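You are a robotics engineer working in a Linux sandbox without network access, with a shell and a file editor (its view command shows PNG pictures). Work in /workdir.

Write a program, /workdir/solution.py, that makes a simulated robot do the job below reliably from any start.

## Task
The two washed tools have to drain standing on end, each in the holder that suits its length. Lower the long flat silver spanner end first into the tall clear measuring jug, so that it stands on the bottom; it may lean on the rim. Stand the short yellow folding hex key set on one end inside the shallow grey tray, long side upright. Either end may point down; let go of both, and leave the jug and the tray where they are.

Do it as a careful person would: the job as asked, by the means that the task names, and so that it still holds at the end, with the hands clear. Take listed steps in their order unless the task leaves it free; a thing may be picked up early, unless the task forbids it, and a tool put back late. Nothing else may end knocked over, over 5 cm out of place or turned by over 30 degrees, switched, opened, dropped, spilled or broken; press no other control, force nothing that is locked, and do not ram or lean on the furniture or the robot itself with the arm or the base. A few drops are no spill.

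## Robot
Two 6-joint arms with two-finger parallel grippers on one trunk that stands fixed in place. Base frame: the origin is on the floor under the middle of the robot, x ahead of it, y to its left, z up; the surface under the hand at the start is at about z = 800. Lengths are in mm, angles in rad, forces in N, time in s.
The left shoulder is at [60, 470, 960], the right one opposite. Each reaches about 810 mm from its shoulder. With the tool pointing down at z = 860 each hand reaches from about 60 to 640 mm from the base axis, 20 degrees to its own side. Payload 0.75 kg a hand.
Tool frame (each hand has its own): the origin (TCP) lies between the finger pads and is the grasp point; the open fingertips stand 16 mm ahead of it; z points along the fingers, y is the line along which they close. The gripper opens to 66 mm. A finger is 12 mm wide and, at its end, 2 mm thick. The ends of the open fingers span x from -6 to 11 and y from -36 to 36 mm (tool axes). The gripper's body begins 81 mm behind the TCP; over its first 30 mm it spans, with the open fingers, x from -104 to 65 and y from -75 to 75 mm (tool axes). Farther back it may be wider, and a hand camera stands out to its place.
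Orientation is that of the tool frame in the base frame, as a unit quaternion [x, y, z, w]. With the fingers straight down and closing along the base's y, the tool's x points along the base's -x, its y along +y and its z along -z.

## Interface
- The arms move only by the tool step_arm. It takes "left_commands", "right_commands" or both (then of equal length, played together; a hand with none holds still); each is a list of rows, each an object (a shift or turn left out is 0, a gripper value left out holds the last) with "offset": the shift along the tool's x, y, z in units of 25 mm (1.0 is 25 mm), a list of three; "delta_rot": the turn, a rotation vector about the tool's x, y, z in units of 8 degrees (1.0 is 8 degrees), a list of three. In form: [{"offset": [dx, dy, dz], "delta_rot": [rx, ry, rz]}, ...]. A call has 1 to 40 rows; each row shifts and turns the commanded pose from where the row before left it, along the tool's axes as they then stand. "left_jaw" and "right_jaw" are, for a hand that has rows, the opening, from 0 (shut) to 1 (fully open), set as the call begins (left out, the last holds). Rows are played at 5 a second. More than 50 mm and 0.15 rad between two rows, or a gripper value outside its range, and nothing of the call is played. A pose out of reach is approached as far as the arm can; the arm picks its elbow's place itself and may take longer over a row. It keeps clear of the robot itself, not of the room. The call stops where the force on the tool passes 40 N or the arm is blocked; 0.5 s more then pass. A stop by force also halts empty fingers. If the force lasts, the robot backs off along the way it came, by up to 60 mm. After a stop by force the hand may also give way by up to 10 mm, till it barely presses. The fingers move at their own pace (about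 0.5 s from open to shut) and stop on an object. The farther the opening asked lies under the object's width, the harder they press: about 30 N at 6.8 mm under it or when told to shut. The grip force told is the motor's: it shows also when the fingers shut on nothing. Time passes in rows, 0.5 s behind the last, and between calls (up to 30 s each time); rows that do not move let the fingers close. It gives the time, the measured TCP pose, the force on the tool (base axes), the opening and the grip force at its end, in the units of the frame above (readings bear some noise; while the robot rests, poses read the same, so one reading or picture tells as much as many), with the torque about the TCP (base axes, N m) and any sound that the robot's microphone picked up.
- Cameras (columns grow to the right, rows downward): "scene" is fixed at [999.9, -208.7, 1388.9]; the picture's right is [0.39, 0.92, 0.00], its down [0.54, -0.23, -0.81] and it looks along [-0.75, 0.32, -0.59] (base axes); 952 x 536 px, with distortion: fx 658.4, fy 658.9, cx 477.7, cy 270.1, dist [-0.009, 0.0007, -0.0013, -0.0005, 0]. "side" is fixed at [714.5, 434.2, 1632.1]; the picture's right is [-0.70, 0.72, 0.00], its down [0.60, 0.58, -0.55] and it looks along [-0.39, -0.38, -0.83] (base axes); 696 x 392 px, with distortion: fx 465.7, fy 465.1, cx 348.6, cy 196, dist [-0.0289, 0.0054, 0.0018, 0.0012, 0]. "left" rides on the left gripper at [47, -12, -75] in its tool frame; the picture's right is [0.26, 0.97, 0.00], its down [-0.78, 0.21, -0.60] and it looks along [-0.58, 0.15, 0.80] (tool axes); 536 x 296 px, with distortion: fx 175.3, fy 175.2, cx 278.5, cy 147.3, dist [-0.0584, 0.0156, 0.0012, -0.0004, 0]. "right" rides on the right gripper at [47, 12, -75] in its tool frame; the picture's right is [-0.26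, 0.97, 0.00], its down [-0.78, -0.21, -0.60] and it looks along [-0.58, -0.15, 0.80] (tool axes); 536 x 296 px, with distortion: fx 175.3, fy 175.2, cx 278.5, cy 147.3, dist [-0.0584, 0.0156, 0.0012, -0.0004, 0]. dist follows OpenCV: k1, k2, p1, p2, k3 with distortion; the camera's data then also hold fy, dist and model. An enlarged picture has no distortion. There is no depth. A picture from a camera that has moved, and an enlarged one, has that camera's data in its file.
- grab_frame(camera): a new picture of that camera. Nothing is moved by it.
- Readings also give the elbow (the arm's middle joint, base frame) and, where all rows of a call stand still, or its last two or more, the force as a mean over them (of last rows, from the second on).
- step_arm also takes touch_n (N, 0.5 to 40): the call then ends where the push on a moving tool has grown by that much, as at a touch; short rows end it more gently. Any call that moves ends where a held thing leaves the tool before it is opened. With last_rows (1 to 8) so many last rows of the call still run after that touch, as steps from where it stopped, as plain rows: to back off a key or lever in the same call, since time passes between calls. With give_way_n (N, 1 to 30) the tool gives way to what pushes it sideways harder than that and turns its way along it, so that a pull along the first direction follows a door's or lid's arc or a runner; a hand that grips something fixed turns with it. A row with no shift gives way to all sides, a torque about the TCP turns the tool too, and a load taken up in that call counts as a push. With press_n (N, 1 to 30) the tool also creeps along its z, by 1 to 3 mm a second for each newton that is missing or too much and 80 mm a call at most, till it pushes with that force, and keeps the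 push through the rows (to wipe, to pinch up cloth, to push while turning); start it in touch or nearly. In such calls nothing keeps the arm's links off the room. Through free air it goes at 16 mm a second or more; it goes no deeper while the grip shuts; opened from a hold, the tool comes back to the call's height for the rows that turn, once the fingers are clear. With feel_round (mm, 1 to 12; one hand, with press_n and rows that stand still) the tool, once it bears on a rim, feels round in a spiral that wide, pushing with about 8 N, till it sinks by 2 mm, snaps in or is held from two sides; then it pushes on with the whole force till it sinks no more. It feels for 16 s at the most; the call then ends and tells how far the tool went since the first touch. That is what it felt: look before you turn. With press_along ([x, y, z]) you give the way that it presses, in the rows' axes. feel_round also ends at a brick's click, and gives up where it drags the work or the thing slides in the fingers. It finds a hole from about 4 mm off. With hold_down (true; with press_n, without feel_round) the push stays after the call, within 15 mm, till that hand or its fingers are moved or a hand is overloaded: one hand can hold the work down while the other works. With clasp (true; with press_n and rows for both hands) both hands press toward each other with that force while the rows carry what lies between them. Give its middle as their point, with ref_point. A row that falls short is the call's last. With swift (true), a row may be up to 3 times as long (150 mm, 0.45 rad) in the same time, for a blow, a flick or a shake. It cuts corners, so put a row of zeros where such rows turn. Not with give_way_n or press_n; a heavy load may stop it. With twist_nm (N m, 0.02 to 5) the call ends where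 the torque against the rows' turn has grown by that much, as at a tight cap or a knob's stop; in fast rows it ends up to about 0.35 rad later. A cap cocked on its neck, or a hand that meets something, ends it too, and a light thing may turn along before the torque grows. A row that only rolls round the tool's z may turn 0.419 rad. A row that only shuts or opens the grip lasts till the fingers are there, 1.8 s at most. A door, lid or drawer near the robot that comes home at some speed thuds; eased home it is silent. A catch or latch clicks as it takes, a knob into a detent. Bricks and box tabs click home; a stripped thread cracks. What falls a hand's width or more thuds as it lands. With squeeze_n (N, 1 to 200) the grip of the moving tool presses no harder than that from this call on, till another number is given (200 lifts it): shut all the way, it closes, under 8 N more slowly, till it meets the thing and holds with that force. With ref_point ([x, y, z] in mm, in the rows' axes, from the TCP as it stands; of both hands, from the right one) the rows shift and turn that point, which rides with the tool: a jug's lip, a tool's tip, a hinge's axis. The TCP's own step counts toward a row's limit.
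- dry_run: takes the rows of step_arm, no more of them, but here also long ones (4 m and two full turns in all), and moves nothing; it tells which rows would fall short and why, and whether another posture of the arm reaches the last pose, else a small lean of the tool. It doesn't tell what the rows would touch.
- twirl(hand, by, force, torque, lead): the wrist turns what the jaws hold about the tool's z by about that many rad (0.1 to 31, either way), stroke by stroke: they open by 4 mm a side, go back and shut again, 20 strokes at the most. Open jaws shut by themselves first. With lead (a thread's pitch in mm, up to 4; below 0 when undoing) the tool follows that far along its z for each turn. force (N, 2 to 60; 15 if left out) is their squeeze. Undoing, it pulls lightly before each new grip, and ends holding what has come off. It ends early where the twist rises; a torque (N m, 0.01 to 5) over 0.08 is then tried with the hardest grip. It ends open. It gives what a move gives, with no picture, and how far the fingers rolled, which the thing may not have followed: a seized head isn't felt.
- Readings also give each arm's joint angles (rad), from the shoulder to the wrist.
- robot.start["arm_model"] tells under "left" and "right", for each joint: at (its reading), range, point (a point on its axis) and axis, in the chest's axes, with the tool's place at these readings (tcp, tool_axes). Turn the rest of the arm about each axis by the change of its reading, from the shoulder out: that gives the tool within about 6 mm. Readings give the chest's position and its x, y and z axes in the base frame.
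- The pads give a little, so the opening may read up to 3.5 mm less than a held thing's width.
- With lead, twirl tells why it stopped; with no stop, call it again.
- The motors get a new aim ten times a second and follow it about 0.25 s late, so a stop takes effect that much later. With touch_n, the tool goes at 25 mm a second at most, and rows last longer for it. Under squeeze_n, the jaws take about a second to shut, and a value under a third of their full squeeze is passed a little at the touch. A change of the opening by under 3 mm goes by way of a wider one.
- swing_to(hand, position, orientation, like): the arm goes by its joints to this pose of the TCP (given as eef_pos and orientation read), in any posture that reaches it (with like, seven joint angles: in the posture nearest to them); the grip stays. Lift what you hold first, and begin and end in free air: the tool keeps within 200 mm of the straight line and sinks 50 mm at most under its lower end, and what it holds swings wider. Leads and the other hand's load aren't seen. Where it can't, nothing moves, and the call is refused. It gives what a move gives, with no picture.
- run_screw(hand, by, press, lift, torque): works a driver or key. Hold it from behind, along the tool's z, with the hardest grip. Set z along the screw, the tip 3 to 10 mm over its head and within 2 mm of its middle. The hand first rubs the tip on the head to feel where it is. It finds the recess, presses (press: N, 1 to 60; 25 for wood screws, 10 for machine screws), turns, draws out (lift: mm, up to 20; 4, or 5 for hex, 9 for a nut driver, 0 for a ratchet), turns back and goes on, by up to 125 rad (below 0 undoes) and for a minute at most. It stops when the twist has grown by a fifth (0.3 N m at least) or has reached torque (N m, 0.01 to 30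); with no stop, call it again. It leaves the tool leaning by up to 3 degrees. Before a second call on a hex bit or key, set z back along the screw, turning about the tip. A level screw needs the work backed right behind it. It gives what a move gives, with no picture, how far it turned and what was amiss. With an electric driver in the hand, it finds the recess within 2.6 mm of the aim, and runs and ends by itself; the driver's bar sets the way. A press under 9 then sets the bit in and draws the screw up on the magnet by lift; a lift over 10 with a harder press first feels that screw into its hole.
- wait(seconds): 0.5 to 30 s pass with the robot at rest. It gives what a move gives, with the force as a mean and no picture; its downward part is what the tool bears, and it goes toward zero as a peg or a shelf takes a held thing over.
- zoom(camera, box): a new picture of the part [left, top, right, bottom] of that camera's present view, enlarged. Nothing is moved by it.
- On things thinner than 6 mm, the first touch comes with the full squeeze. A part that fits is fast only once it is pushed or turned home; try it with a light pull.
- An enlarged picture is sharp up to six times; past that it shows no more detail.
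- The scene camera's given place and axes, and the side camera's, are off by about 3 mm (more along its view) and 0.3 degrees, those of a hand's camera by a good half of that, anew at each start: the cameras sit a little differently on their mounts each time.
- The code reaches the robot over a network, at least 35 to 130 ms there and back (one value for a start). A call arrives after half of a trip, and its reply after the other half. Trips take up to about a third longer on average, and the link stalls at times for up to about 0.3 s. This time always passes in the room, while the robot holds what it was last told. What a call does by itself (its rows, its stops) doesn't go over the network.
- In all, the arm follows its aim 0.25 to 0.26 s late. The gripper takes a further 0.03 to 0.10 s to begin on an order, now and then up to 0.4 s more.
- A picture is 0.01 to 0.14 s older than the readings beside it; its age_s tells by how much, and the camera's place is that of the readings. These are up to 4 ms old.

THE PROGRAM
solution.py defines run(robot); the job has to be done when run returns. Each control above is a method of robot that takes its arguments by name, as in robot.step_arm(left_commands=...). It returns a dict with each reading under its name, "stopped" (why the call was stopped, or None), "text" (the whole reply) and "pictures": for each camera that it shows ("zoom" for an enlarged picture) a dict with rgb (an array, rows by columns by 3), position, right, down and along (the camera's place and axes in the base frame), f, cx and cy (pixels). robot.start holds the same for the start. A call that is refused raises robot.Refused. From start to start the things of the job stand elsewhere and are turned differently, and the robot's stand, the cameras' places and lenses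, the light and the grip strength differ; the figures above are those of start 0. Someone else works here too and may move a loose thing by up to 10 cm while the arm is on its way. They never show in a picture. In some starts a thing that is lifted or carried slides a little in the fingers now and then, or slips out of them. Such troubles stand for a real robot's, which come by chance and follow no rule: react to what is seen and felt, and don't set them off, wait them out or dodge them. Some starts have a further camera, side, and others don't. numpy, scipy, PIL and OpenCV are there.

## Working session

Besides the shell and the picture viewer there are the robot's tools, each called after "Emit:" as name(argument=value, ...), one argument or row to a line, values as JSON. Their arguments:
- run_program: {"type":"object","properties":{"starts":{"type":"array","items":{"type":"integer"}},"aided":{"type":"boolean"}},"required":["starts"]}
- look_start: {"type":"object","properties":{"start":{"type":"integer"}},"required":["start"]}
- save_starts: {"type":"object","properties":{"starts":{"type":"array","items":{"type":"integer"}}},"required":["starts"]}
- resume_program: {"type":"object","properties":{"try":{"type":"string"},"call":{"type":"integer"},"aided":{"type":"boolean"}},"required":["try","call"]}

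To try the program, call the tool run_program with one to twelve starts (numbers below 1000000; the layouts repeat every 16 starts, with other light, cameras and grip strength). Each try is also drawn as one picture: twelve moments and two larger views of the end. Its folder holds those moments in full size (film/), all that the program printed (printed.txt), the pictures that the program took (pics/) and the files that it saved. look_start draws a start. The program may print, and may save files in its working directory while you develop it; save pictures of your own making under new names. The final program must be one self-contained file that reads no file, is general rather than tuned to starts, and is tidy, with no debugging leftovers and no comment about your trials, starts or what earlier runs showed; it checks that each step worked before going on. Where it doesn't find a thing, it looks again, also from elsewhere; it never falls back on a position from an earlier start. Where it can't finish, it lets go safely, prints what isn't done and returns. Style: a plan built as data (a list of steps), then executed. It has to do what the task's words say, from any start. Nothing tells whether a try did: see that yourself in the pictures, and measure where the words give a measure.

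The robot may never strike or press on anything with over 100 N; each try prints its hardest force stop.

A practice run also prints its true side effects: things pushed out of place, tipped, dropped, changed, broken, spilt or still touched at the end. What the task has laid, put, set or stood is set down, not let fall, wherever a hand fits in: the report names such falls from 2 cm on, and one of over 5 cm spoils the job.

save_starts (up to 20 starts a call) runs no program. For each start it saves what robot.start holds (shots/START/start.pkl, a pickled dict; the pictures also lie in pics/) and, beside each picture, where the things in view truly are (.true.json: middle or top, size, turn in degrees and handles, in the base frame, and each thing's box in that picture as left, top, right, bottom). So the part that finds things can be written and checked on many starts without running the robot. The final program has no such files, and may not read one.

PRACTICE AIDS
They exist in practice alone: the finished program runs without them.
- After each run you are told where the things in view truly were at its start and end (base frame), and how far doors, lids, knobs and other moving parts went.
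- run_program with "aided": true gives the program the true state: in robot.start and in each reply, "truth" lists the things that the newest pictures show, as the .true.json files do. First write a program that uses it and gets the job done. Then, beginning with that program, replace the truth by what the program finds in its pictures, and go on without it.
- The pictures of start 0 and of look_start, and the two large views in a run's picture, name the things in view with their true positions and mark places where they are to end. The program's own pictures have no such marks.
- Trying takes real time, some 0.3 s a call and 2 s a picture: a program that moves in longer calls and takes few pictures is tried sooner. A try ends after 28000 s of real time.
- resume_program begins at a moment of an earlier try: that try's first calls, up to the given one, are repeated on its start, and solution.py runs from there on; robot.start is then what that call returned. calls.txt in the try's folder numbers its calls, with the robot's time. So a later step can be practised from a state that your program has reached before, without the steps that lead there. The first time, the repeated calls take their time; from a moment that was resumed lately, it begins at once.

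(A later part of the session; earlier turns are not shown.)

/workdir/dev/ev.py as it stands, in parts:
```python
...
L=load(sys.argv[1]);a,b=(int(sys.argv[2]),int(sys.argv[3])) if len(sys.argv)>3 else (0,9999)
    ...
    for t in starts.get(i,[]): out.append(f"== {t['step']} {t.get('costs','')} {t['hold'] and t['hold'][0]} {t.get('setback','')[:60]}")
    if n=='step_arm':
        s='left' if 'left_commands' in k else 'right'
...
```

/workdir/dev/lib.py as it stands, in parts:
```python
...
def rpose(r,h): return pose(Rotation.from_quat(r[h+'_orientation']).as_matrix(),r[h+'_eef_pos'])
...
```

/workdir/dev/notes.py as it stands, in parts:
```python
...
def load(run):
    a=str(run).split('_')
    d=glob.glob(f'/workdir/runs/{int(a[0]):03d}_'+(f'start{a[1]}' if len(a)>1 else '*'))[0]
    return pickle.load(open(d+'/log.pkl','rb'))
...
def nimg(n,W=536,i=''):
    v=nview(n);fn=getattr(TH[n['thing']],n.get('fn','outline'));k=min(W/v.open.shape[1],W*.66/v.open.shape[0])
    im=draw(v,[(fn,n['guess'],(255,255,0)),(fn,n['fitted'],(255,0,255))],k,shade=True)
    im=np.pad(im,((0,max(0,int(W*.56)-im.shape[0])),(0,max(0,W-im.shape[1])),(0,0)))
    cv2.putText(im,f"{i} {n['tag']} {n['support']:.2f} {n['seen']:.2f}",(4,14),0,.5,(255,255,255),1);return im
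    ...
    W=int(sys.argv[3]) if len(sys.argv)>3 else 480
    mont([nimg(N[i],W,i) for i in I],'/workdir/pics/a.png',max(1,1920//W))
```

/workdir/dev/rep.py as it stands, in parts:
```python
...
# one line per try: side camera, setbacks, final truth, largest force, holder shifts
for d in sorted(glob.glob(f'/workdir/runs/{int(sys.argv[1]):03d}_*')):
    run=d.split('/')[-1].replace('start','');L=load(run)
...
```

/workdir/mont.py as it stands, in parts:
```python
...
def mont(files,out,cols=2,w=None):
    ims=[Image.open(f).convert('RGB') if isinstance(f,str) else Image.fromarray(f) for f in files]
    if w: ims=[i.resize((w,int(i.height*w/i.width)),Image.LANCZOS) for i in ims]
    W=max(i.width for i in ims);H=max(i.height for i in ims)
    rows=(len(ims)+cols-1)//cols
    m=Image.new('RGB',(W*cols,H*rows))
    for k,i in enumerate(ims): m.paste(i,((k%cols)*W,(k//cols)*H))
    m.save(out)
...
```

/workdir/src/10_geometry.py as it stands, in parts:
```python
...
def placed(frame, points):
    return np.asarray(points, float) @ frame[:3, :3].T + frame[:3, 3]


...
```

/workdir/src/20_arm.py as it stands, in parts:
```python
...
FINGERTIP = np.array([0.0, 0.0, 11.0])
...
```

Emit:
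run_program(
  starts=[26,31,32,33,36,37,38,39,40,45],
  aided=true,
)

```text
start 26: the program ran to its end; ended at 128 s after 77 calls; force stops 0; side effects: none; picture: runs/016_start26/film.png
truly, at the start (base frame, mm): spanner middle [392.0, -195.0, 805.0], turned -10.0 degrees; jug top [561.0, -51.0, 804.0], turned 77.0 degrees; hex key set middle [464.0, 355.0, 814.0], turned 6.0 degrees; clip tray top [589.0, 161.0, 804.0], turned 126.0 degrees; measuring jug middle [564.0, -37.0, 872.0], turned 77.0 degrees; loose bypass pump outlet elbow middle [603.0, 321.0, 851.0], turned to 0.0 degrees (shut 0.0, open -90.0); hose clips tray middle [589.0, 161.0, 822.0], turned 126.0 degrees; test front clamp lever middle [645.0, 50.0, 851.0], turned to 42.0 degrees (shut 0.0, open 42.0); bypass pump middle [665.0, 405.0, 847.0], turned -90.0 degrees; test front clamp arm middle [687.0, 50.0, 845.0], turned to 80.0 degrees (shut 0.0, open 80.0); loose bypass pump inlet elbow middle [727.0, 321.0, 851.0], turned to 0.0 degrees (shut 0.0, open -90.0); pressure switch pump middle [664.0, -341.0, 847.0], turned -90.0 degrees; loose switch pump outlet elbow middle [603.0, -414.0, 851.0], turned to 0.0 degrees (shut 0.0, open -90.0)
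truly, at the end (base frame, mm): spanner middle [577.0, -39.0, 900.0], turned 46.0 degrees; jug top [559.0, -53.0, 804.0], turned 77.0 degrees; hex key set middle [595.0, 159.0, 856.0], turned 62.0 degrees; clip tray top [589.0, 161.0, 804.0], turned 126.0 degrees
truly, parts that move: loose bypass pump outlet elbow turns from 0 (shut) to -90 (open) degrees: 0 at the start, 0 to 0 on the way, 0 at the end; test front clamp lever turns from 0 (shut) to 42 (open) degrees: 42 at the start, 42 to 42 on the way, 42 at the end; test front clamp arm turns from 0 (shut) to 80 (open) degrees: 80 at the start, 80 to 80 on the way, 80 at the end; loose bypass pump inlet elbow turns from 0 (shut) to -90 (open) degrees: 0 at the start, 0 to 0 on the way, 0 at the end; loose switch pump outlet elbow turns from 0 (shut) to -90 (open) degrees: 0 at the start, 0 to 0 on the way, 0 at the end; test rear clamp arm turns from 0 (shut) to 80 (open) degrees: 80 at the start, 80 to 80 on the way, 80 at the end; test rear clamp lever turns from 0 (shut) to 42 (open) degrees: 42 at the start, 42 to 42 on the way, 42 at the end; vacuum gauge needle turns from -122 (shut) to 122 (open) degrees: -120 at the start, -120 to -120 on the way, -120 at the end
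Done: stand the spanner in the jug.
Done: stand the hex key set in the tray.

start 31: the program ran to its end; ended at 124 s after 77 calls; force stops 0; side effects: none; picture: runs/016_start31/film.png
truly, at the start (base frame, mm): spanner middle [300.0, -171.0, 805.0], turned 90.0 degrees; jug top [484.0, 7.0, 804.0], turned 169.0 degrees; hex key set middle [280.0, 283.0, 814.0], turned -107.0 degrees; clip tray top [441.0, 159.0, 804.0], turned 87.0 degrees; measuring jug middle [470.0, 10.0, 872.0], turned 169.0 degrees; hose clips tray middle [441.0, 159.0, 822.0], turned 87.0 degrees; loose bypass pump outlet elbow middle [553.0, 321.0, 851.0], turned to 0.0 degrees (shut 0.0, open -90.0); test front clamp lever middle [595.0, 50.0, 851.0], turned to 42.0 degrees (shut 0.0, open 42.0); bypass pump middle [615.0, 405.0, 847.0], turned -90.0 degrees; test front clamp arm middle [637.0, 50.0, 845.0], turned to 80.0 degrees (shut 0.0, open 80.0); loose bypass pump inlet elbow middle [677.0, 321.0, 851.0], turned to 0.0 degrees (shut 0.0, open -90.0); pressure switch pump middle [614.0, -341.0, 847.0], turned -90.0 degrees; loose bypass pump connector middle [723.0, 358.0, 807.0], turned -86.0 degrees; loose switch pump outlet elbow middle [553.0, -414.0, 851.0], turned to 0.0 degrees (shut 0.0, open -90.0); black pump lead middle [692.0, -247.0, 806.0]; red pump lead middle [689.0, -253.0, 806.0]
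truly, at the end (base frame, mm): spanner middle [492.0, 23.0, 900.0], turned 64.0 degrees; jug top [482.0, 4.0, 804.0], turned 169.0 degrees; hex key set middle [456.0, 157.0, 856.0], turned 170.0 degrees; clip tray top [441.0, 159.0, 804.0], turned 87.0 degrees
truly, parts that move: loose bypass pump outlet elbow turns from 0 (shut) to -90 (open) degrees: 0 at the start, 0 to 0 on the way, 0 at the end; test front clamp lever turns from 0 (shut) to 42 (open) degrees: 42 at the start, 42 to 42 on the way, 42 at the end; test front clamp arm turns from 0 (shut) to 80 (open) degrees: 80 at the start, 80 to 80 on the way, 80 at the end; loose bypass pump inlet elbow turns from 0 (shut) to -90 (open) degrees: 0 at the start, 0 to 0 on the way, 0 at the end; loose switch pump outlet elbow turns from 0 (shut) to -90 (open) degrees: 0 at the start, 0 to 0 on the way, 0 at the end; test rear clamp arm turns from 0 (shut) to 80 (open) degrees: 80 at the start, 80 to 80 on the way, 80 at the end; test rear clamp lever turns from 0 (shut) to 42 (open) degrees: 42 at the start, 42 to 42 on the way, 42 at the end
Done: stand the spanner in the jug.
Done: stand the hex key set in the tray.

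start 32: the program ran to its end; ended at 223 s after 120 calls; force stops 0; side effects: none; picture: runs/016_start32/film.png
truly, at the start (base frame, mm): spanner middle [419.0, -162.0, 805.0], turned -169.0 degrees; jug top [458.0, 32.0, 804.0], turned 162.0 degrees; hex key set middle [470.0, 345.0, 814.0], turned 66.0 degrees; clip tray top [400.0, 196.0, 804.0], turned -87.0 degrees; measuring jug middle [444.0, 36.0, 872.0], turned 162.0 degrees; hose clips tray middle [400.0, 196.0, 822.0], turned -87.0 degrees; loose bypass pump outlet elbow middle [553.0, 371.0, 851.0], turned to 0.0 degrees (shut 0.0, open -90.0); test front clamp lever middle [595.0, 100.0, 851.0], turned to 42.0 degrees (shut 0.0, open 42.0); pressure switch pump middle [614.0, -291.0, 847.0], turned -90.0 degrees; test front clamp arm middle [637.0, 100.0, 845.0], turned to 80.0 degrees (shut 0.0, open 80.0); loose switch pump outlet elbow middle [553.0, -364.0, 851.0], turned to 0.0 degrees (shut 0.0, open -90.0); long brass hose barb middle [546.0, -393.0, 851.0], turned 90.0 degrees; bypass pump middle [615.0, 455.0, 847.0], turned -90.0 degrees; loose bypass pump inlet elbow middle [677.0, 371.0, 851.0], turned to 0.0 degrees (shut 0.0, open -90.0); red pump lead middle [689.0, -203.0, 806.0]; black pump lead middle [692.0, -197.0, 806.0]
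truly, at the end (base frame, mm): spanner middle [458.0, 51.0, 900.0], turned 94.0 degrees; jug top [458.0, 30.0, 804.0], turned 162.0 degrees; hex key set middle [419.0, 194.0, 856.0], turned 167.0 degrees; clip tray top [400.0, 196.0, 804.0], turned -87.0 degrees; hose clips tray middle [400.0, 196.0, 822.0], turned -87.0 degrees
truly, parts that move: loose bypass pump outlet elbow turns from 0 (shut) to -90 (open) degrees: 0 at the start, 0 to 0 on the way, 0 at the end; test front clamp lever turns from 0 (shut) to 42 (open) degrees: 42 at the start, 42 to 42 on the way, 42 at the end; test front clamp arm turns from 0 (shut) to 80 (open) degrees: 80 at the start, 80 to 80 on the way, 80 at the end; loose switch pump outlet elbow turns from 0 (shut) to -90 (open) degrees: 0 at the start, 0 to 0 on the way, 0 at the end; loose bypass pump inlet elbow turns from 0 (shut) to -90 (open) degrees: 0 at the start, 0 to 0 on the way, 0 at the end; loose switch pump inlet elbow turns from 0 (shut) to -90 (open) degrees: 0 at the start, 0 to 0 on the way, 0 at the end; test rear clamp arm turns from 0 (shut) to 80 (open) degrees: 80 at the start, 80 to 80 on the way, 80 at the end; test rear clamp lever turns from 0 (shut) to 42 (open) degrees: 42 at the start, 42 to 42 on the way, 42 at the end
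call 48 hex key set, reach for tool: the hex key set seems to have been moved
call 64 hex key set, straddle tool: the fingers do not straddle the hex key set
call 80 hex key set, straddle tool: the fingers do not straddle the hex key set
Done: stand the spanner in the jug.
Done: stand the hex key set in the tray.

start 33: the program ran to its end; ended at 200 s after 115 calls; force stops 0; side effects: none; picture: runs/016_start33/film.png
truly, at the start (base frame, mm): spanner middle [416.0, -227.0, 805.0], turned -2.0 degrees; jug top [396.0, -20.0, 804.0], turned -177.0 degrees; hex key set middle [356.0, 390.0, 814.0], turned -62.0 degrees; clip tray top [315.0, 220.0, 804.0], turned 172.0 degrees; measuring jug middle [381.0, -21.0, 872.0], turned -177.0 degrees; hose clips tray middle [315.0, 220.0, 822.0], turned 172.0 degrees; test front clamp lever middle [595.0, 50.0, 851.0], turned to 42.0 degrees (shut 0.0, open 42.0); loose bypass pump outlet elbow middle [553.0, 321.0, 851.0], turned to 0.0 degrees (shut 0.0, open -90.0); test front clamp arm middle [637.0, 50.0, 845.0], turned to 80.0 degrees (shut 0.0, open 80.0)
truly, at the end (base frame, mm): spanner middle [401.0, -2.0, 899.0], turned -99.0 degrees; jug top [395.0, -21.0, 804.0], turned -177.0 degrees; hex key set middle [317.0, 215.0, 856.0], turned 136.0 degrees; clip tray top [315.0, 220.0, 804.0], turned 172.0 degrees; hose clips tray middle [315.0, 220.0, 822.0], turned 172.0 degrees
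truly, parts that move: test front clamp lever turns from 0 (shut) to 42 (open) degrees: 42 at the start, 42 to 42 on the way, 42 at the end; loose bypass pump outlet elbow turns from 0 (shut) to -90 (open) degrees: 0 at the start, 0 to 0 on the way, 0 at the end; test front clamp arm turns from 0 (shut) to 80 (open) degrees: 80 at the start, 80 to 80 on the way, 80 at the end; loose switch pump outlet elbow turns from 0 (shut) to -90 (open) degrees: 0 at the start, 0 to 0 on the way, 0 at the end; loose switch pump inlet elbow turns from 0 (shut) to -90 (open) degrees: 0 at the start, 0 to 0 on the way, 0 at the end; test rear clamp arm turns from 0 (shut) to 80 (open) degrees: 80 at the start, 80 to 80 on the way, 80 at the end; loose bypass pump inlet elbow turns from 0 (shut) to -90 (open) degrees: 0 at the start, 0 to 0 on the way, 0 at the end; test rear clamp lever turns from 0 (shut) to 42 (open) degrees: 42 at the start, 42 to 42 on the way, 42 at the end
call 57 hex key set, lift tool: stopped in row 7 (left hand): the held thing left the tool; the commanded pose is now the measured one
call 73 hex key set, straddle tool: the fingers do not straddle the hex key set
Done: stand the spanner in the jug.
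Done: stand the hex key set in the tray.

start 36: the program ran to its end; ended at 147 s after 93 calls; force stops 0; side effects: none; picture: runs/016_start36/film.png
truly, at the start (base frame, mm): spanner middle [374.0, -237.0, 805.0], turned -21.0 degrees; jug top [547.0, -64.0, 804.0], turned 152.0 degrees; hex key set middle [358.0, 322.0, 814.0], turned 51.0 degrees; clip tray top [475.0, 143.0, 804.0], turned 85.0 degrees; measuring jug middle [534.0, -57.0, 872.0], turned 152.0 degrees; hose clips tray middle [475.0, 143.0, 822.0], turned 85.0 degrees; loose bypass pump outlet elbow middle [553.0, 321.0, 851.0], turned to 0.0 degrees (shut 0.0, open -90.0); test front clamp lever middle [595.0, 50.0, 851.0], turned to 42.0 degrees (shut 0.0, open 42.0); pressure switch pump middle [614.0, -341.0, 847.0], turned -90.0 degrees; test front clamp arm middle [637.0, 50.0, 845.0], turned to 80.0 degrees (shut 0.0, open 80.0); loose switch pump outlet elbow middle [553.0, -414.0, 851.0], turned to 0.0 degrees (shut 0.0, open -90.0); long brass hose barb middle [546.0, -443.0, 851.0], turned 90.0 degrees; red pump lead middle [689.0, -253.0, 806.0]; black pump lead middle [692.0, -247.0, 806.0]
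truly, at the end (base frame, mm): spanner middle [566.0, -54.0, 900.0], turned 21.0 degrees; jug top [547.0, -64.0, 804.0], turned 152.0 degrees; hex key set middle [479.0, 141.0, 856.0], turned 43.0 degrees; clip tray top [475.0, 143.0, 804.0], turned 85.0 degrees
truly, parts that move: loose bypass pump outlet elbow turns from 0 (shut) to -90 (open) degrees: 0 at the start, 0 to 0 on the way, 0 at the end; test front clamp lever turns from 0 (shut) to 42 (open) degrees: 42 at the start, 42 to 42 on the way, 42 at the end; test front clamp arm turns from 0 (shut) to 80 (open) degrees: 80 at the start, 80 to 80 on the way, 80 at the end; loose switch pump outlet elbow turns from 0 (shut) to -90 (open) degrees: 0 at the start, 0 to 0 on the way, 0 at the end; loose switch pump inlet elbow turns from 0 (shut) to -90 (open) degrees: 0 at the start, 0 to 0 on the way, 0 at the end; test rear clamp arm turns from 0 (shut) to 80 (open) degrees: 80 at the start, 80 to 80 on the way, 80 at the end; test rear clamp lever turns from 0 (shut) to 42 (open) degrees: 42 at the start, 42 to 42 on the way, 42 at the end; vacuum gauge needle turns from -122 (shut) to 122 (open) degrees: -120 at the start, -120 to -120 on the way, -120 at the end
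call 54 hex key set, straddle tool: the fingers do not straddle the hex key set
Done: stand the spanner in the jug.
Done: stand the hex key set in the tray.

start 37: the program ran to its end; ended at 130 s after 79 calls; force stops 0; side effects: none; picture: runs/016_start37/film.png
truly, at the start (base frame, mm): spanner middle [338.0, -180.0, 805.0], turned 107.0 degrees; jug top [490.0, 160.0, 804.0], turned 61.0 degrees; hex key set middle [398.0, 349.0, 814.0], turned -95.0 degrees; clip tray top [331.0, 197.0, 804.0], turned 179.0 degrees; loose bypass pump outlet elbow middle [553.0, 371.0, 851.0], turned to 0.0 degrees (shut 0.0, open -90.0); measuring jug middle [497.0, 173.0, 872.0], turned 61.0 degrees; hose clips tray middle [331.0, 197.0, 822.0], turned 179.0 degrees; bypass pump middle [615.0, 455.0, 847.0], turned -90.0 degrees; loose bypass pump inlet elbow middle [677.0, 371.0, 851.0], turned to 0.0 degrees (shut 0.0, open -90.0); test front clamp lever middle [595.0, 100.0, 851.0], turned to 42.0 degrees (shut 0.0, open 42.0); test front clamp arm middle [637.0, 100.0, 845.0], turned to 80.0 degrees (shut 0.0, open 80.0); loose bypass pump connector middle [723.0, 408.0, 807.0], turned -86.0 degrees; red pump lead middle [689.0, 532.0, 806.0]; black pump lead middle [692.0, 538.0, 806.0]; bay five pump connector middle [490.0, 699.0, 807.0], turned -13.0 degrees; red pump lead middle [377.0, 721.0, 806.0]
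truly, at the end (base frame, mm): spanner middle [511.0, 165.0, 900.0], turned -7.0 degrees; jug top [489.0, 160.0, 804.0], turned 61.0 degrees; hex key set middle [338.0, 197.0, 856.0], turned -177.0 degrees; clip tray top [331.0, 197.0, 804.0], turned 179.0 degrees; hose clips tray middle [331.0, 197.0, 822.0], turned 179.0 degrees
truly, parts that move: loose bypass pump outlet elbow turns from 0 (shut) to -90 (open) degrees: 0 at the start, 0 to 0 on the way, 0 at the end; loose bypass pump inlet elbow turns from 0 (shut) to -90 (open) degrees: 0 at the start, 0 to 0 on the way, 0 at the end; test front clamp lever turns from 0 (shut) to 42 (open) degrees: 42 at the start, 42 to 42 on the way, 42 at the end; test front clamp arm turns from 0 (shut) to 80 (open) degrees: 80 at the start, 80 to 80 on the way, 80 at the end; loose switch pump outlet elbow turns from 0 (shut) to -90 (open) degrees: 0 at the start, 0 to 0 on the way, 0 at the end; loose switch pump inlet elbow turns from 0 (shut) to -90 (open) degrees: 0 at the start, 0 to 0 on the way, 0 at the end; test rear clamp arm turns from 0 (shut) to 80 (open) degrees: 80 at the start, 80 to 80 on the way, 80 at the end; test rear clamp lever turns from 0 (shut) to 42 (open) degrees: 42 at the start, 42 to 42 on the way, 42 at the end
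Done: stand the spanner in the jug.
Done: stand the hex key set in the tray.

start 38: the program ran to its end; ended at 156 s after 90 calls; force stops 0; side effects: none; picture: runs/016_start38/film.png
truly, at the start (base frame, mm): spanner middle [494.0, -114.0, 805.0], turned 2.0 degrees; jug top [415.0, 43.0, 804.0], turned 156.0 degrees; hex key set middle [288.0, 297.0, 814.0], turned 78.0 degrees; clip tray top [553.0, 249.0, 804.0], turned -146.0 degrees; measuring jug middle [402.0, 49.0, 872.0], turned 156.0 degrees; test front clamp lever middle [595.0, 100.0, 851.0], turned to 42.0 degrees (shut 0.0, open 42.0); loose bypass pump outlet elbow middle [553.0, 371.0, 851.0], turned to 0.0 degrees (shut 0.0, open -90.0); hose clips tray middle [553.0, 249.0, 822.0], turned -146.0 degrees; test front clamp arm middle [637.0, 100.0, 845.0], turned to 80.0 degrees (shut 0.0, open 80.0); pressure switch pump middle [614.0, -291.0, 847.0], turned -90.0 degrees; loose switch pump outlet elbow middle [553.0, -364.0, 851.0], turned to 0.0 degrees (shut 0.0, open -90.0); black pump lead middle [692.0, -197.0, 806.0]; red pump lead middle [689.0, -203.0, 806.0]; bypass pump middle [615.0, 455.0, 847.0], turned -90.0 degrees; long brass hose barb middle [546.0, -393.0, 851.0], turned 90.0 degrees; loose bypass pump inlet elbow middle [677.0, 371.0, 851.0], turned to 0.0 degrees (shut 0.0, open -90.0)
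truly, at the end (base frame, mm): spanner middle [433.0, 50.0, 898.0], turned -151.0 degrees; jug top [414.0, 42.0, 804.0], turned 155.0 degrees; hex key set middle [556.0, 252.0, 856.0], turned -139.0 degrees; clip tray top [553.0, 249.0, 804.0], turned -146.0 degrees
truly, parts that move: test front clamp lever turns from 0 (shut) to 42 (open) degrees: 42 at the start, 42 to 42 on the way, 42 at the end; loose bypass pump outlet elbow turns from 0 (shut) to -90 (open) degrees: 0 at the start, 0 to 0 on the way, 0 at the end; test front clamp arm turns from 0 (shut) to 80 (open) degrees: 80 at the start, 80 to 80 on the way, 80 at the end; loose switch pump outlet elbow turns from 0 (shut) to -90 (open) degrees: 0 at the start, 0 to 0 on the way, 0 at the end; loose bypass pump inlet elbow turns from 0 (shut) to -90 (open) degrees: 0 at the start, 0 to 0 on the way, 0 at the end; loose switch pump inlet elbow turns from 0 (shut) to -90 (open) degrees: 0 at the start, 0 to 0 on the way, 0 at the end; test rear clamp arm turns from 0 (shut) to 80 (open) degrees: 80 at the start, 80 to 80 on the way, 80 at the end; test rear clamp lever turns from 0 (shut) to 42 (open) degrees: 42 at the start, 42 to 42 on the way, 42 at the end
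call 49 hex key set, reach for tool: the hand's camera does not show the hex key set
Done: stand the spanner in the jug.
Done: stand the hex key set in the tray.

start 39: the program ran to its end; ended at 158 s after 95 calls; force stops 0; side effects: none; picture: runs/016_start39/film.png
truly, at the start (base frame, mm): spanner middle [326.0, -226.0, 805.0], turned 35.0 degrees; jug top [478.0, -19.0, 804.0], turned 156.0 degrees; hex key set middle [433.0, 368.0, 814.0], turned 165.0 degrees; clip tray top [525.0, 170.0, 804.0], turned 71.0 degrees; measuring jug middle [465.0, -13.0, 872.0], turned 156.0 degrees; loose bypass pump outlet elbow middle [553.0, 321.0, 851.0], turned to 0.0 degrees (shut 0.0, open -90.0); test front clamp lever middle [595.0, 50.0, 851.0], turned to 42.0 degrees (shut 0.0, open 42.0); hose clips tray middle [525.0, 170.0, 822.0], turned 71.0 degrees; bypass pump middle [615.0, 405.0, 847.0], turned -90.0 degrees; test front clamp arm middle [637.0, 50.0, 845.0], turned to 80.0 degrees (shut 0.0, open 80.0); loose bypass pump inlet elbow middle [677.0, 321.0, 851.0], turned to 0.0 degrees (shut 0.0, open -90.0); pressure switch pump middle [614.0, -341.0, 847.0], turned -90.0 degrees; loose bypass pump connector middle [723.0, 358.0, 807.0], turned -86.0 degrees; red pump lead middle [689.0, 482.0, 806.0]; black pump lead middle [692.0, -247.0, 806.0]; red pump lead middle [689.0, -253.0, 806.0]
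truly, at the end (base frame, mm): spanner middle [491.0, -6.0, 899.0], turned -143.0 degrees; jug top [475.0, -18.0, 804.0], turned 156.0 degrees; hex key set middle [526.0, 166.0, 856.0], turned -80.0 degrees; clip tray top [525.0, 170.0, 804.0], turned 71.0 degrees
truly, parts that move: loose bypass pump outlet elbow turns from 0 (shut) to -90 (open) degrees: 0 at the start, 0 to 0 on the way, 0 at the end; test front clamp lever turns from 0 (shut) to 42 (open) degrees: 42 at the start, 42 to 42 on the way, 42 at the end; test front clamp arm turns from 0 (shut) to 80 (open) degrees: 80 at the start, 80 to 80 on the way, 80 at the end; loose bypass pump inlet elbow turns from 0 (shut) to -90 (open) degrees: 0 at the start, 0 to 0 on the way, 0 at the end; loose switch pump outlet elbow turns from 0 (shut) to -90 (open) degrees: 0 at the start, 0 to 0 on the way, 0 at the end; loose switch pump inlet elbow turns from 0 (shut) to -90 (open) degrees: 0 at the start, 0 to 0 on the way, 0 at the end; test rear clamp arm turns from 0 (shut) to 80 (open) degrees: 80 at the start, 80 to 80 on the way, 80 at the end; test rear clamp lever turns from 0 (shut) to 42 (open) degrees: 42 at the start, 42 to 42 on the way, 42 at the end
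call 13 spanner, straddle tool: the spanner seems to have been moved
Done: stand the spanner in the jug.
Done: stand the hex key set in the tray.

start 40: the program ran to its end; ended at 423 s after 220 calls; force stops 0; side effects: none; picture: runs/016_start40/film.png
truly, at the start (base frame, mm): spanner middle [403.0, -245.0, 805.0], turned 125.0 degrees; jug top [456.0, -7.0, 804.0], turned -11.0 degrees; hex key set middle [377.0, 261.0, 814.0], turned -164.0 degrees; clip tray top [380.0, 150.0, 804.0], turned -90.0 degrees; measuring jug middle [470.0, -10.0, 872.0], turned -11.0 degrees; test front clamp lever middle [545.0, 50.0, 851.0], turned to 42.0 degrees (shut 0.0, open 42.0); hose clips tray middle [380.0, 150.0, 822.0], turned -90.0 degrees; test front clamp arm middle [587.0, 50.0, 845.0], turned to 80.0 degrees (shut 0.0, open 80.0); loose bypass pump outlet elbow middle [503.0, 321.0, 851.0], turned to 0.0 degrees (shut 0.0, open -90.0); pressure switch pump middle [564.0, -341.0, 847.0], turned -90.0 degrees; black pump lead middle [642.0, -247.0, 806.0]; red pump lead middle [639.0, -253.0, 806.0]; loose switch pump outlet elbow middle [503.0, -414.0, 851.0], turned to 0.0 degrees (shut 0.0, open -90.0); long brass hose barb middle [496.0, -443.0, 851.0], turned 90.0 degrees; test rear clamp arm middle [733.0, 50.0, 845.0], turned to 80.0 degrees (shut 0.0, open 80.0); loose bypass pump inlet elbow middle [627.0, 321.0, 851.0], turned to 0.0 degrees (shut 0.0, open -90.0)
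truly, at the end (base frame, mm): spanner middle [456.0, 13.0, 899.0], turned -102.0 degrees; jug top [455.0, -8.0, 804.0], turned -11.0 degrees; hex key set middle [389.0, 140.0, 856.0], turned -74.0 degrees; clip tray top [381.0, 147.0, 804.0], turned -89.0 degrees; hose clips tray middle [381.0, 147.0, 822.0], turned -89.0 degrees
truly, parts that move: test front clamp lever turns from 0 (shut) to 42 (open) degrees: 42 at the start, 42 to 42 on the way, 42 at the end; test front clamp arm turns from 0 (shut) to 80 (open) degrees: 80 at the start, 80 to 80 on the way, 80 at the end; loose bypass pump outlet elbow turns from 0 (shut) to -90 (open) degrees: 0 at the start, 0 to 0 on the way, 0 at the end; loose switch pump outlet elbow turns from 0 (shut) to -90 (open) degrees: 0 at the start, 0 to 0 on the way, 0 at the end; test rear clamp arm turns from 0 (shut) to 80 (open) degrees: 80 at the start, 80 to 80 on the way, 80 at the end; loose bypass pump inlet elbow turns from 0 (shut) to -90 (open) degrees: 0 at the start, 0 to 0 on the way, 0 at the end; loose switch pump inlet elbow turns from 0 (shut) to -90 (open) degrees: 0 at the start, 0 to 0 on the way, 0 at the end; test rear clamp lever turns from 0 (shut) to 42 (open) degrees: 42 at the start, 42 to 42 on the way, 42 at the end
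call 10 spanner, reach for tool: the spanner seems to have been moved
call 69 hex key set, straddle tool: the fingers do not straddle the hex key set
call 85 hex key set, straddle tool: the fingers do not straddle the hex key set
call 101 hex key set, straddle tool: the fingers do not straddle the hex key set
call 117 hex key set, straddle tool: the fingers do not straddle the hex key set
call 133 hex key set, straddle tool: the fingers do not straddle the hex key set
call 149 hex key set, straddle tool: the fingers do not straddle the hex key set
call 173 hex key set, straddle tool: the fingers do not straddle the hex key set
Done: stand the spanner in the jug.
Done: stand the hex key set in the tray.

start 45: the program ran to its end; ended at 128 s after 81 calls; force stops 0; side effects: none; picture: runs/016_start45/film.png
truly, at the start (base frame, mm): spanner middle [354.0, -133.0, 805.0], turned -110.0 degrees; jug top [510.0, -13.0, 804.0], turned 4.0 degrees; hex key set middle [480.0, 209.0, 814.0], turned -168.0 degrees; clip tray top [334.0, 123.0, 804.0], turned 179.0 degrees; measuring jug middle [525.0, -12.0, 872.0], turned 4.0 degrees; hose clips tray middle [334.0, 123.0, 822.0], turned 179.0 degrees; test front clamp lever middle [595.0, 50.0, 851.0], turned to 42.0 degrees (shut 0.0, open 42.0); loose bypass pump outlet elbow middle [553.0, 321.0, 851.0], turned to 0.0 degrees (shut 0.0, open -90.0); pressure switch pump middle [614.0, -341.0, 847.0], turned -90.0 degrees; test front clamp arm middle [637.0, 50.0, 845.0], turned to 80.0 degrees (shut 0.0, open 80.0); loose switch pump outlet elbow middle [553.0, -414.0, 851.0], turned to 0.0 degrees (shut 0.0, open -90.0); long brass hose barb middle [546.0, -443.0, 851.0], turned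 90.0 degrees
truly, at the end (base frame, mm): spanner middle [520.0, 0.0, 901.0], turned 38.0 degrees; hex key set middle [342.0, 117.0, 856.0], turned -8.0 degrees; clip tray top [334.0, 123.0, 804.0], turned 179.0 degrees; hose clips tray middle [334.0, 123.0, 822.0], turned 179.0 degrees
truly, parts that move: test front clamp lever turns from 0 (shut) to 42 (open) degrees: 42 at the start, 42 to 42 on the way, 42 at the end; loose bypass pump outlet elbow turns from 0 (shut) to -90 (open) degrees: 0 at the start, 0 to 0 on the way, 0 at the end; test front clamp arm turns from 0 (shut) to 80 (open) degrees: 80 at the start, 80 to 80 on the way, 80 at the end; loose switch pump outlet elbow turns from 0 (shut) to -90 (open) degrees: 0 at the start, 0 to 0 on the way, 0 at the end; loose switch pump inlet elbow turns from 0 (shut) to -90 (open) degrees: 0 at the start, 0 to 0 on the way, 0 at the end; test rear clamp arm turns from 0 (shut) to 80 (open) degrees: 80 at the start, 80 to 80 on the way, 80 at the end; test rear clamp lever turns from 0 (shut) to 42 (open) degrees: 42 at the start, 42 to 42 on the way, 42 at the end; loose bypass pump inlet elbow turns from 0 (shut) to -90 (open) degrees: 0 at the start, 0 to 0 on the way, 0 at the end
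Done: stand the spanner in the jug.
Done: stand the hex key set in the tray.
```

```bash
cd /workdir/dev; python3 ev.py 16_40 60 86; echo; python3 ev.py 16_32 58 65; echo;  python3 ev.py 16_36 48 55; echo; python3 ev.py 16_33 66 74; cat > t23.py <<'E'
from notes import *
ims=[]
for d in sorted(glob.glob(f'/workdir/runs/{int(sys.argv[1]):03d}_*')):
  run=d.split('/')[-1].replace('start','');L=load(run)
  for t in L['trace']:
    if 'straddle' in t['step']:
        s,grip,up=t['hold'];r=[q[2] for q in L['log'][:t['last']] if q[0]=='step_arm'][-1];H=rpose(r,s)
        miss=(placed(H,FINGERTIP)-placed(t['aim']@grip,FINGERTIP))@t['aim'][:3,:3]
        if t['step'][:3]==sys.argv[2]: print(run,t['step'][:3],miss.round(0),'slant',round(np.degrees(np.arcsin(abs(grip[0,2])))),r[s+'_force'],t.get('setback','')[:20])
        if 'straddle' in t.get('setback','') and len(ims)<9:
            i=[i for i,n in enumerate(L['notes']) if n['call']==t['last']][-1];ims.append(nimg(L['notes'][i],640,f'{run} #{i}'))
if ims: mont(ims,'/workdir/pics/a.png',3)
E
python3 t23.py 16 hex
```

```text
   61 #28 sc hex  0.99/1.00 d[1 0 0] r0
   62 #29 sc tray 0.93/1.00 d[0 0 0] r0
== hex:choose_hold [2.9] left 
== hex:reach_for_tool  left 
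63 t130 l 23r [446 279 874] F[ 2 -2  6] g66.0 
   64 #30 le hex  0.90/1.00 d[ 5 -2 11] r2
== hex:straddle_tool  left the fingers do not straddle the hex key set
65 t131 l 3r [405 272 864] F[17 -6 -3] g66.0 
66 t132 l 1r [404 271 863] F[16 -5 -4] g60.0 
   67 #31 le hex  0.74/1.00 d[-1 -1 -2] r0
68 t134 l 5r [409 266 850] F[ 2 -1  5] g60.0 
   69 #32 le hex  0.94/1.00 d[ 0  0 -1] r0
== hex:lay_down  left 
== hex:back_off  left 
71 t137 l 1r [409 265 848] F[ 4 -1  4] g66.0 
72 t139 l 9r [427 274 911] F[-1  0 -9] g66.0 
73 t140 l 1r [427 275 912] F[-1  0 -9] g66.0 
== hex:survey  left 
74 t146 l 24r [  58  218 1089] F[  1 -12   9] g66.0 
   77 #33 sc hex  0.99/1.00 d[1 0 0] r0
   78 #34 sc tray 0.93/1.00 d[0 0 0] r0
== hex:choose_hold [5.9] left 
== hex:reach_for_tool  left 
79 t159 l 23r [445 278 875] F[ 3 -1  5] g66.0 
   80 #35 le hex  0.89/1.00 d[ 6 -2 11] r2
== hex:straddle_tool  left the fingers do not straddle the hex key set
81 t160 l 2r [405 272 862] F[18 -6 -3] g66.0 
82 t161 l 1r [404 271 862] F[14 -5 -4] g60.0 
   83 #36 le hex  0.74/1.00 d[-1 -1 -2] r0
84 t163 l 5r [411 264 849] F[3 0 6] g60.0 
   85 #37 le hex  0.95/1.00 d[ 0  1 -1] r0

== hex:choose_hold [1.4] left 
== hex:reach_for_tool  left 
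58 t118 l 31r [429 365 864] F[-4  1  3] g66.1 
   59 #28 le hex  0.86/1.00 d[-5 -6 -5] r4
== hex:straddle_tool  left the fingers do not straddle the hex key set
60 t119 l 3r [449 412 857] F[13 -6 -3] g66.1 
61 t120 l 1r [449 413 856] F[13 -7 -3] g59.9 
   62 #29 le hex  0.76/1.00 d[-1  1  3] r0
63 t122 l 5r [453 413 838] F[ 4 -2  6] g59.9 
   64 #30 le hex  0.89/1.00 d[ 0  1 -1] r1

== hex:choose_hold [1.7] left 
== hex:reach_for_tool  left 
48 t81 l 21r [398 381 867] F[-7  0  4] g66.0 
   49 #25 le hex  0.95/1.00 d[11 -1  7] r1
== hex:straddle_tool  left the fingers do not straddle the hex key set
50 t82 l 3r [380 347 862] F[15  0 -6] g66.0 
51 t83 l 1r [379 346 862] F[13 -1 -5] g60.0 
   52 #26 le hex  0.82/1.00 d[-1 -1 -1] r0
53 t85 l 5r [383 342 843] F[1 1 5] g60.0 
   54 #27 le hex  0.96/1.00 d[ 0  0 -1] r0

   66 #29 sc tray 0.66/1.00 d[1 0 0] r1
== hex:choose_hold [3.1] left 
== hex:reach_for_tool  left 
67 t123 l 38r [393 321 876] F[ 3 -1  5] g65.8 
   68 #30 le hex  0.90/1.00 d[-9 -1  0] r2
== hex:straddle_tool  left the fingers do not straddle the hex key set
69 t124 l 3r [360 369 858] F[13 -8 -5] g65.8 
70 t125 l 1r [360 370 857] F[14 -8 -5] g59.8 
   71 #31 le hex  0.76/1.00 d[-3  2  0] r0
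72 t127 l 5r [364 366 837] F[ 2 -1  5] g59.8 
   73 #32 le hex  0.80/1.00 d[ 0  0 -1] r0
016_26 hex [ 4. -4.  7.] slant 41 [-2.7, 1.4, 5.4] 
016_31 hex [ 2. -4. 11.] slant 33 [4.7, 2.1, 6.6] 
016_32 hex [ 0. -4. 16.] slant 33 [4.2, -1.9, 6.3] the fingers do not s
016_32 hex [-0. -5. 16.] slant 33 [2.8, -3.2, 5.8] the fingers do not s
016_32 hex [-1. -2. 12.] slant 33 [2.3, -3.0, 4.8] 
016_33 hex [-1. -7. 13.] slant 33 [2.6, 2.4, 6.1] 
016_33 hex [-6. -3. 15.] slant 25 [2.4, -1.1, 5.1] the fingers do not s
016_33 hex [ 1. -3. 13.] slant 33 [2.2, 1.9, 6.1] 
016_36 hex [ 2. -4. 16.] slant 33 [1.4, 0.8, 5.0] the fingers do not s
016_36 hex [-2. -1. 11.] slant 33 [0.9, -2.2, 7.2] 
016_37 hex [ 5. -2. 10.] slant 25 [3.2, 1.5, 6.5] 
016_38 hex [-0. -4. 12.] slant 33 [3.3, -2.3, 7.2] 
016_39 hex [-3. -1.  7.] slant 25 [3.7, 0.2, 7.6] 
016_40 hex [ 3. -3. 19.] slant 25 [2.0, -0.7, 5.3] the fingers do not s
016_40 hex [ 4. -6. 19.] slant 25 [3.2, -0.3, 5.5] the fingers do not s
016_40 hex [ 3. -4. 20.] slant 25 [3.3, -0.2, 5.2] the fingers do not s
016_40 hex [ 4. -5. 20.] slant 25 [3.0, 0.6, 5.1] the fingers do not s
016_40 hex [ 3. -4. 18.] slant 25 [2.4, -0.2, 6.1] the fingers do not s
016_40 hex [ 4. -5. 18.] slant 25 [3.8, -0.3, 5.9] the fingers do not s
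016_40 hex [ 3. -3. 17.] slant 25 [4.7, -0.6, 4.0] the fingers do not s
016_40 hex [-3. -3.  7.] slant 25 [-1.1, -1.3, 8.5] 
016_45 hex [ 6. -3. 11.] slant 25 [2.4, -4.2, 5.2] 
```

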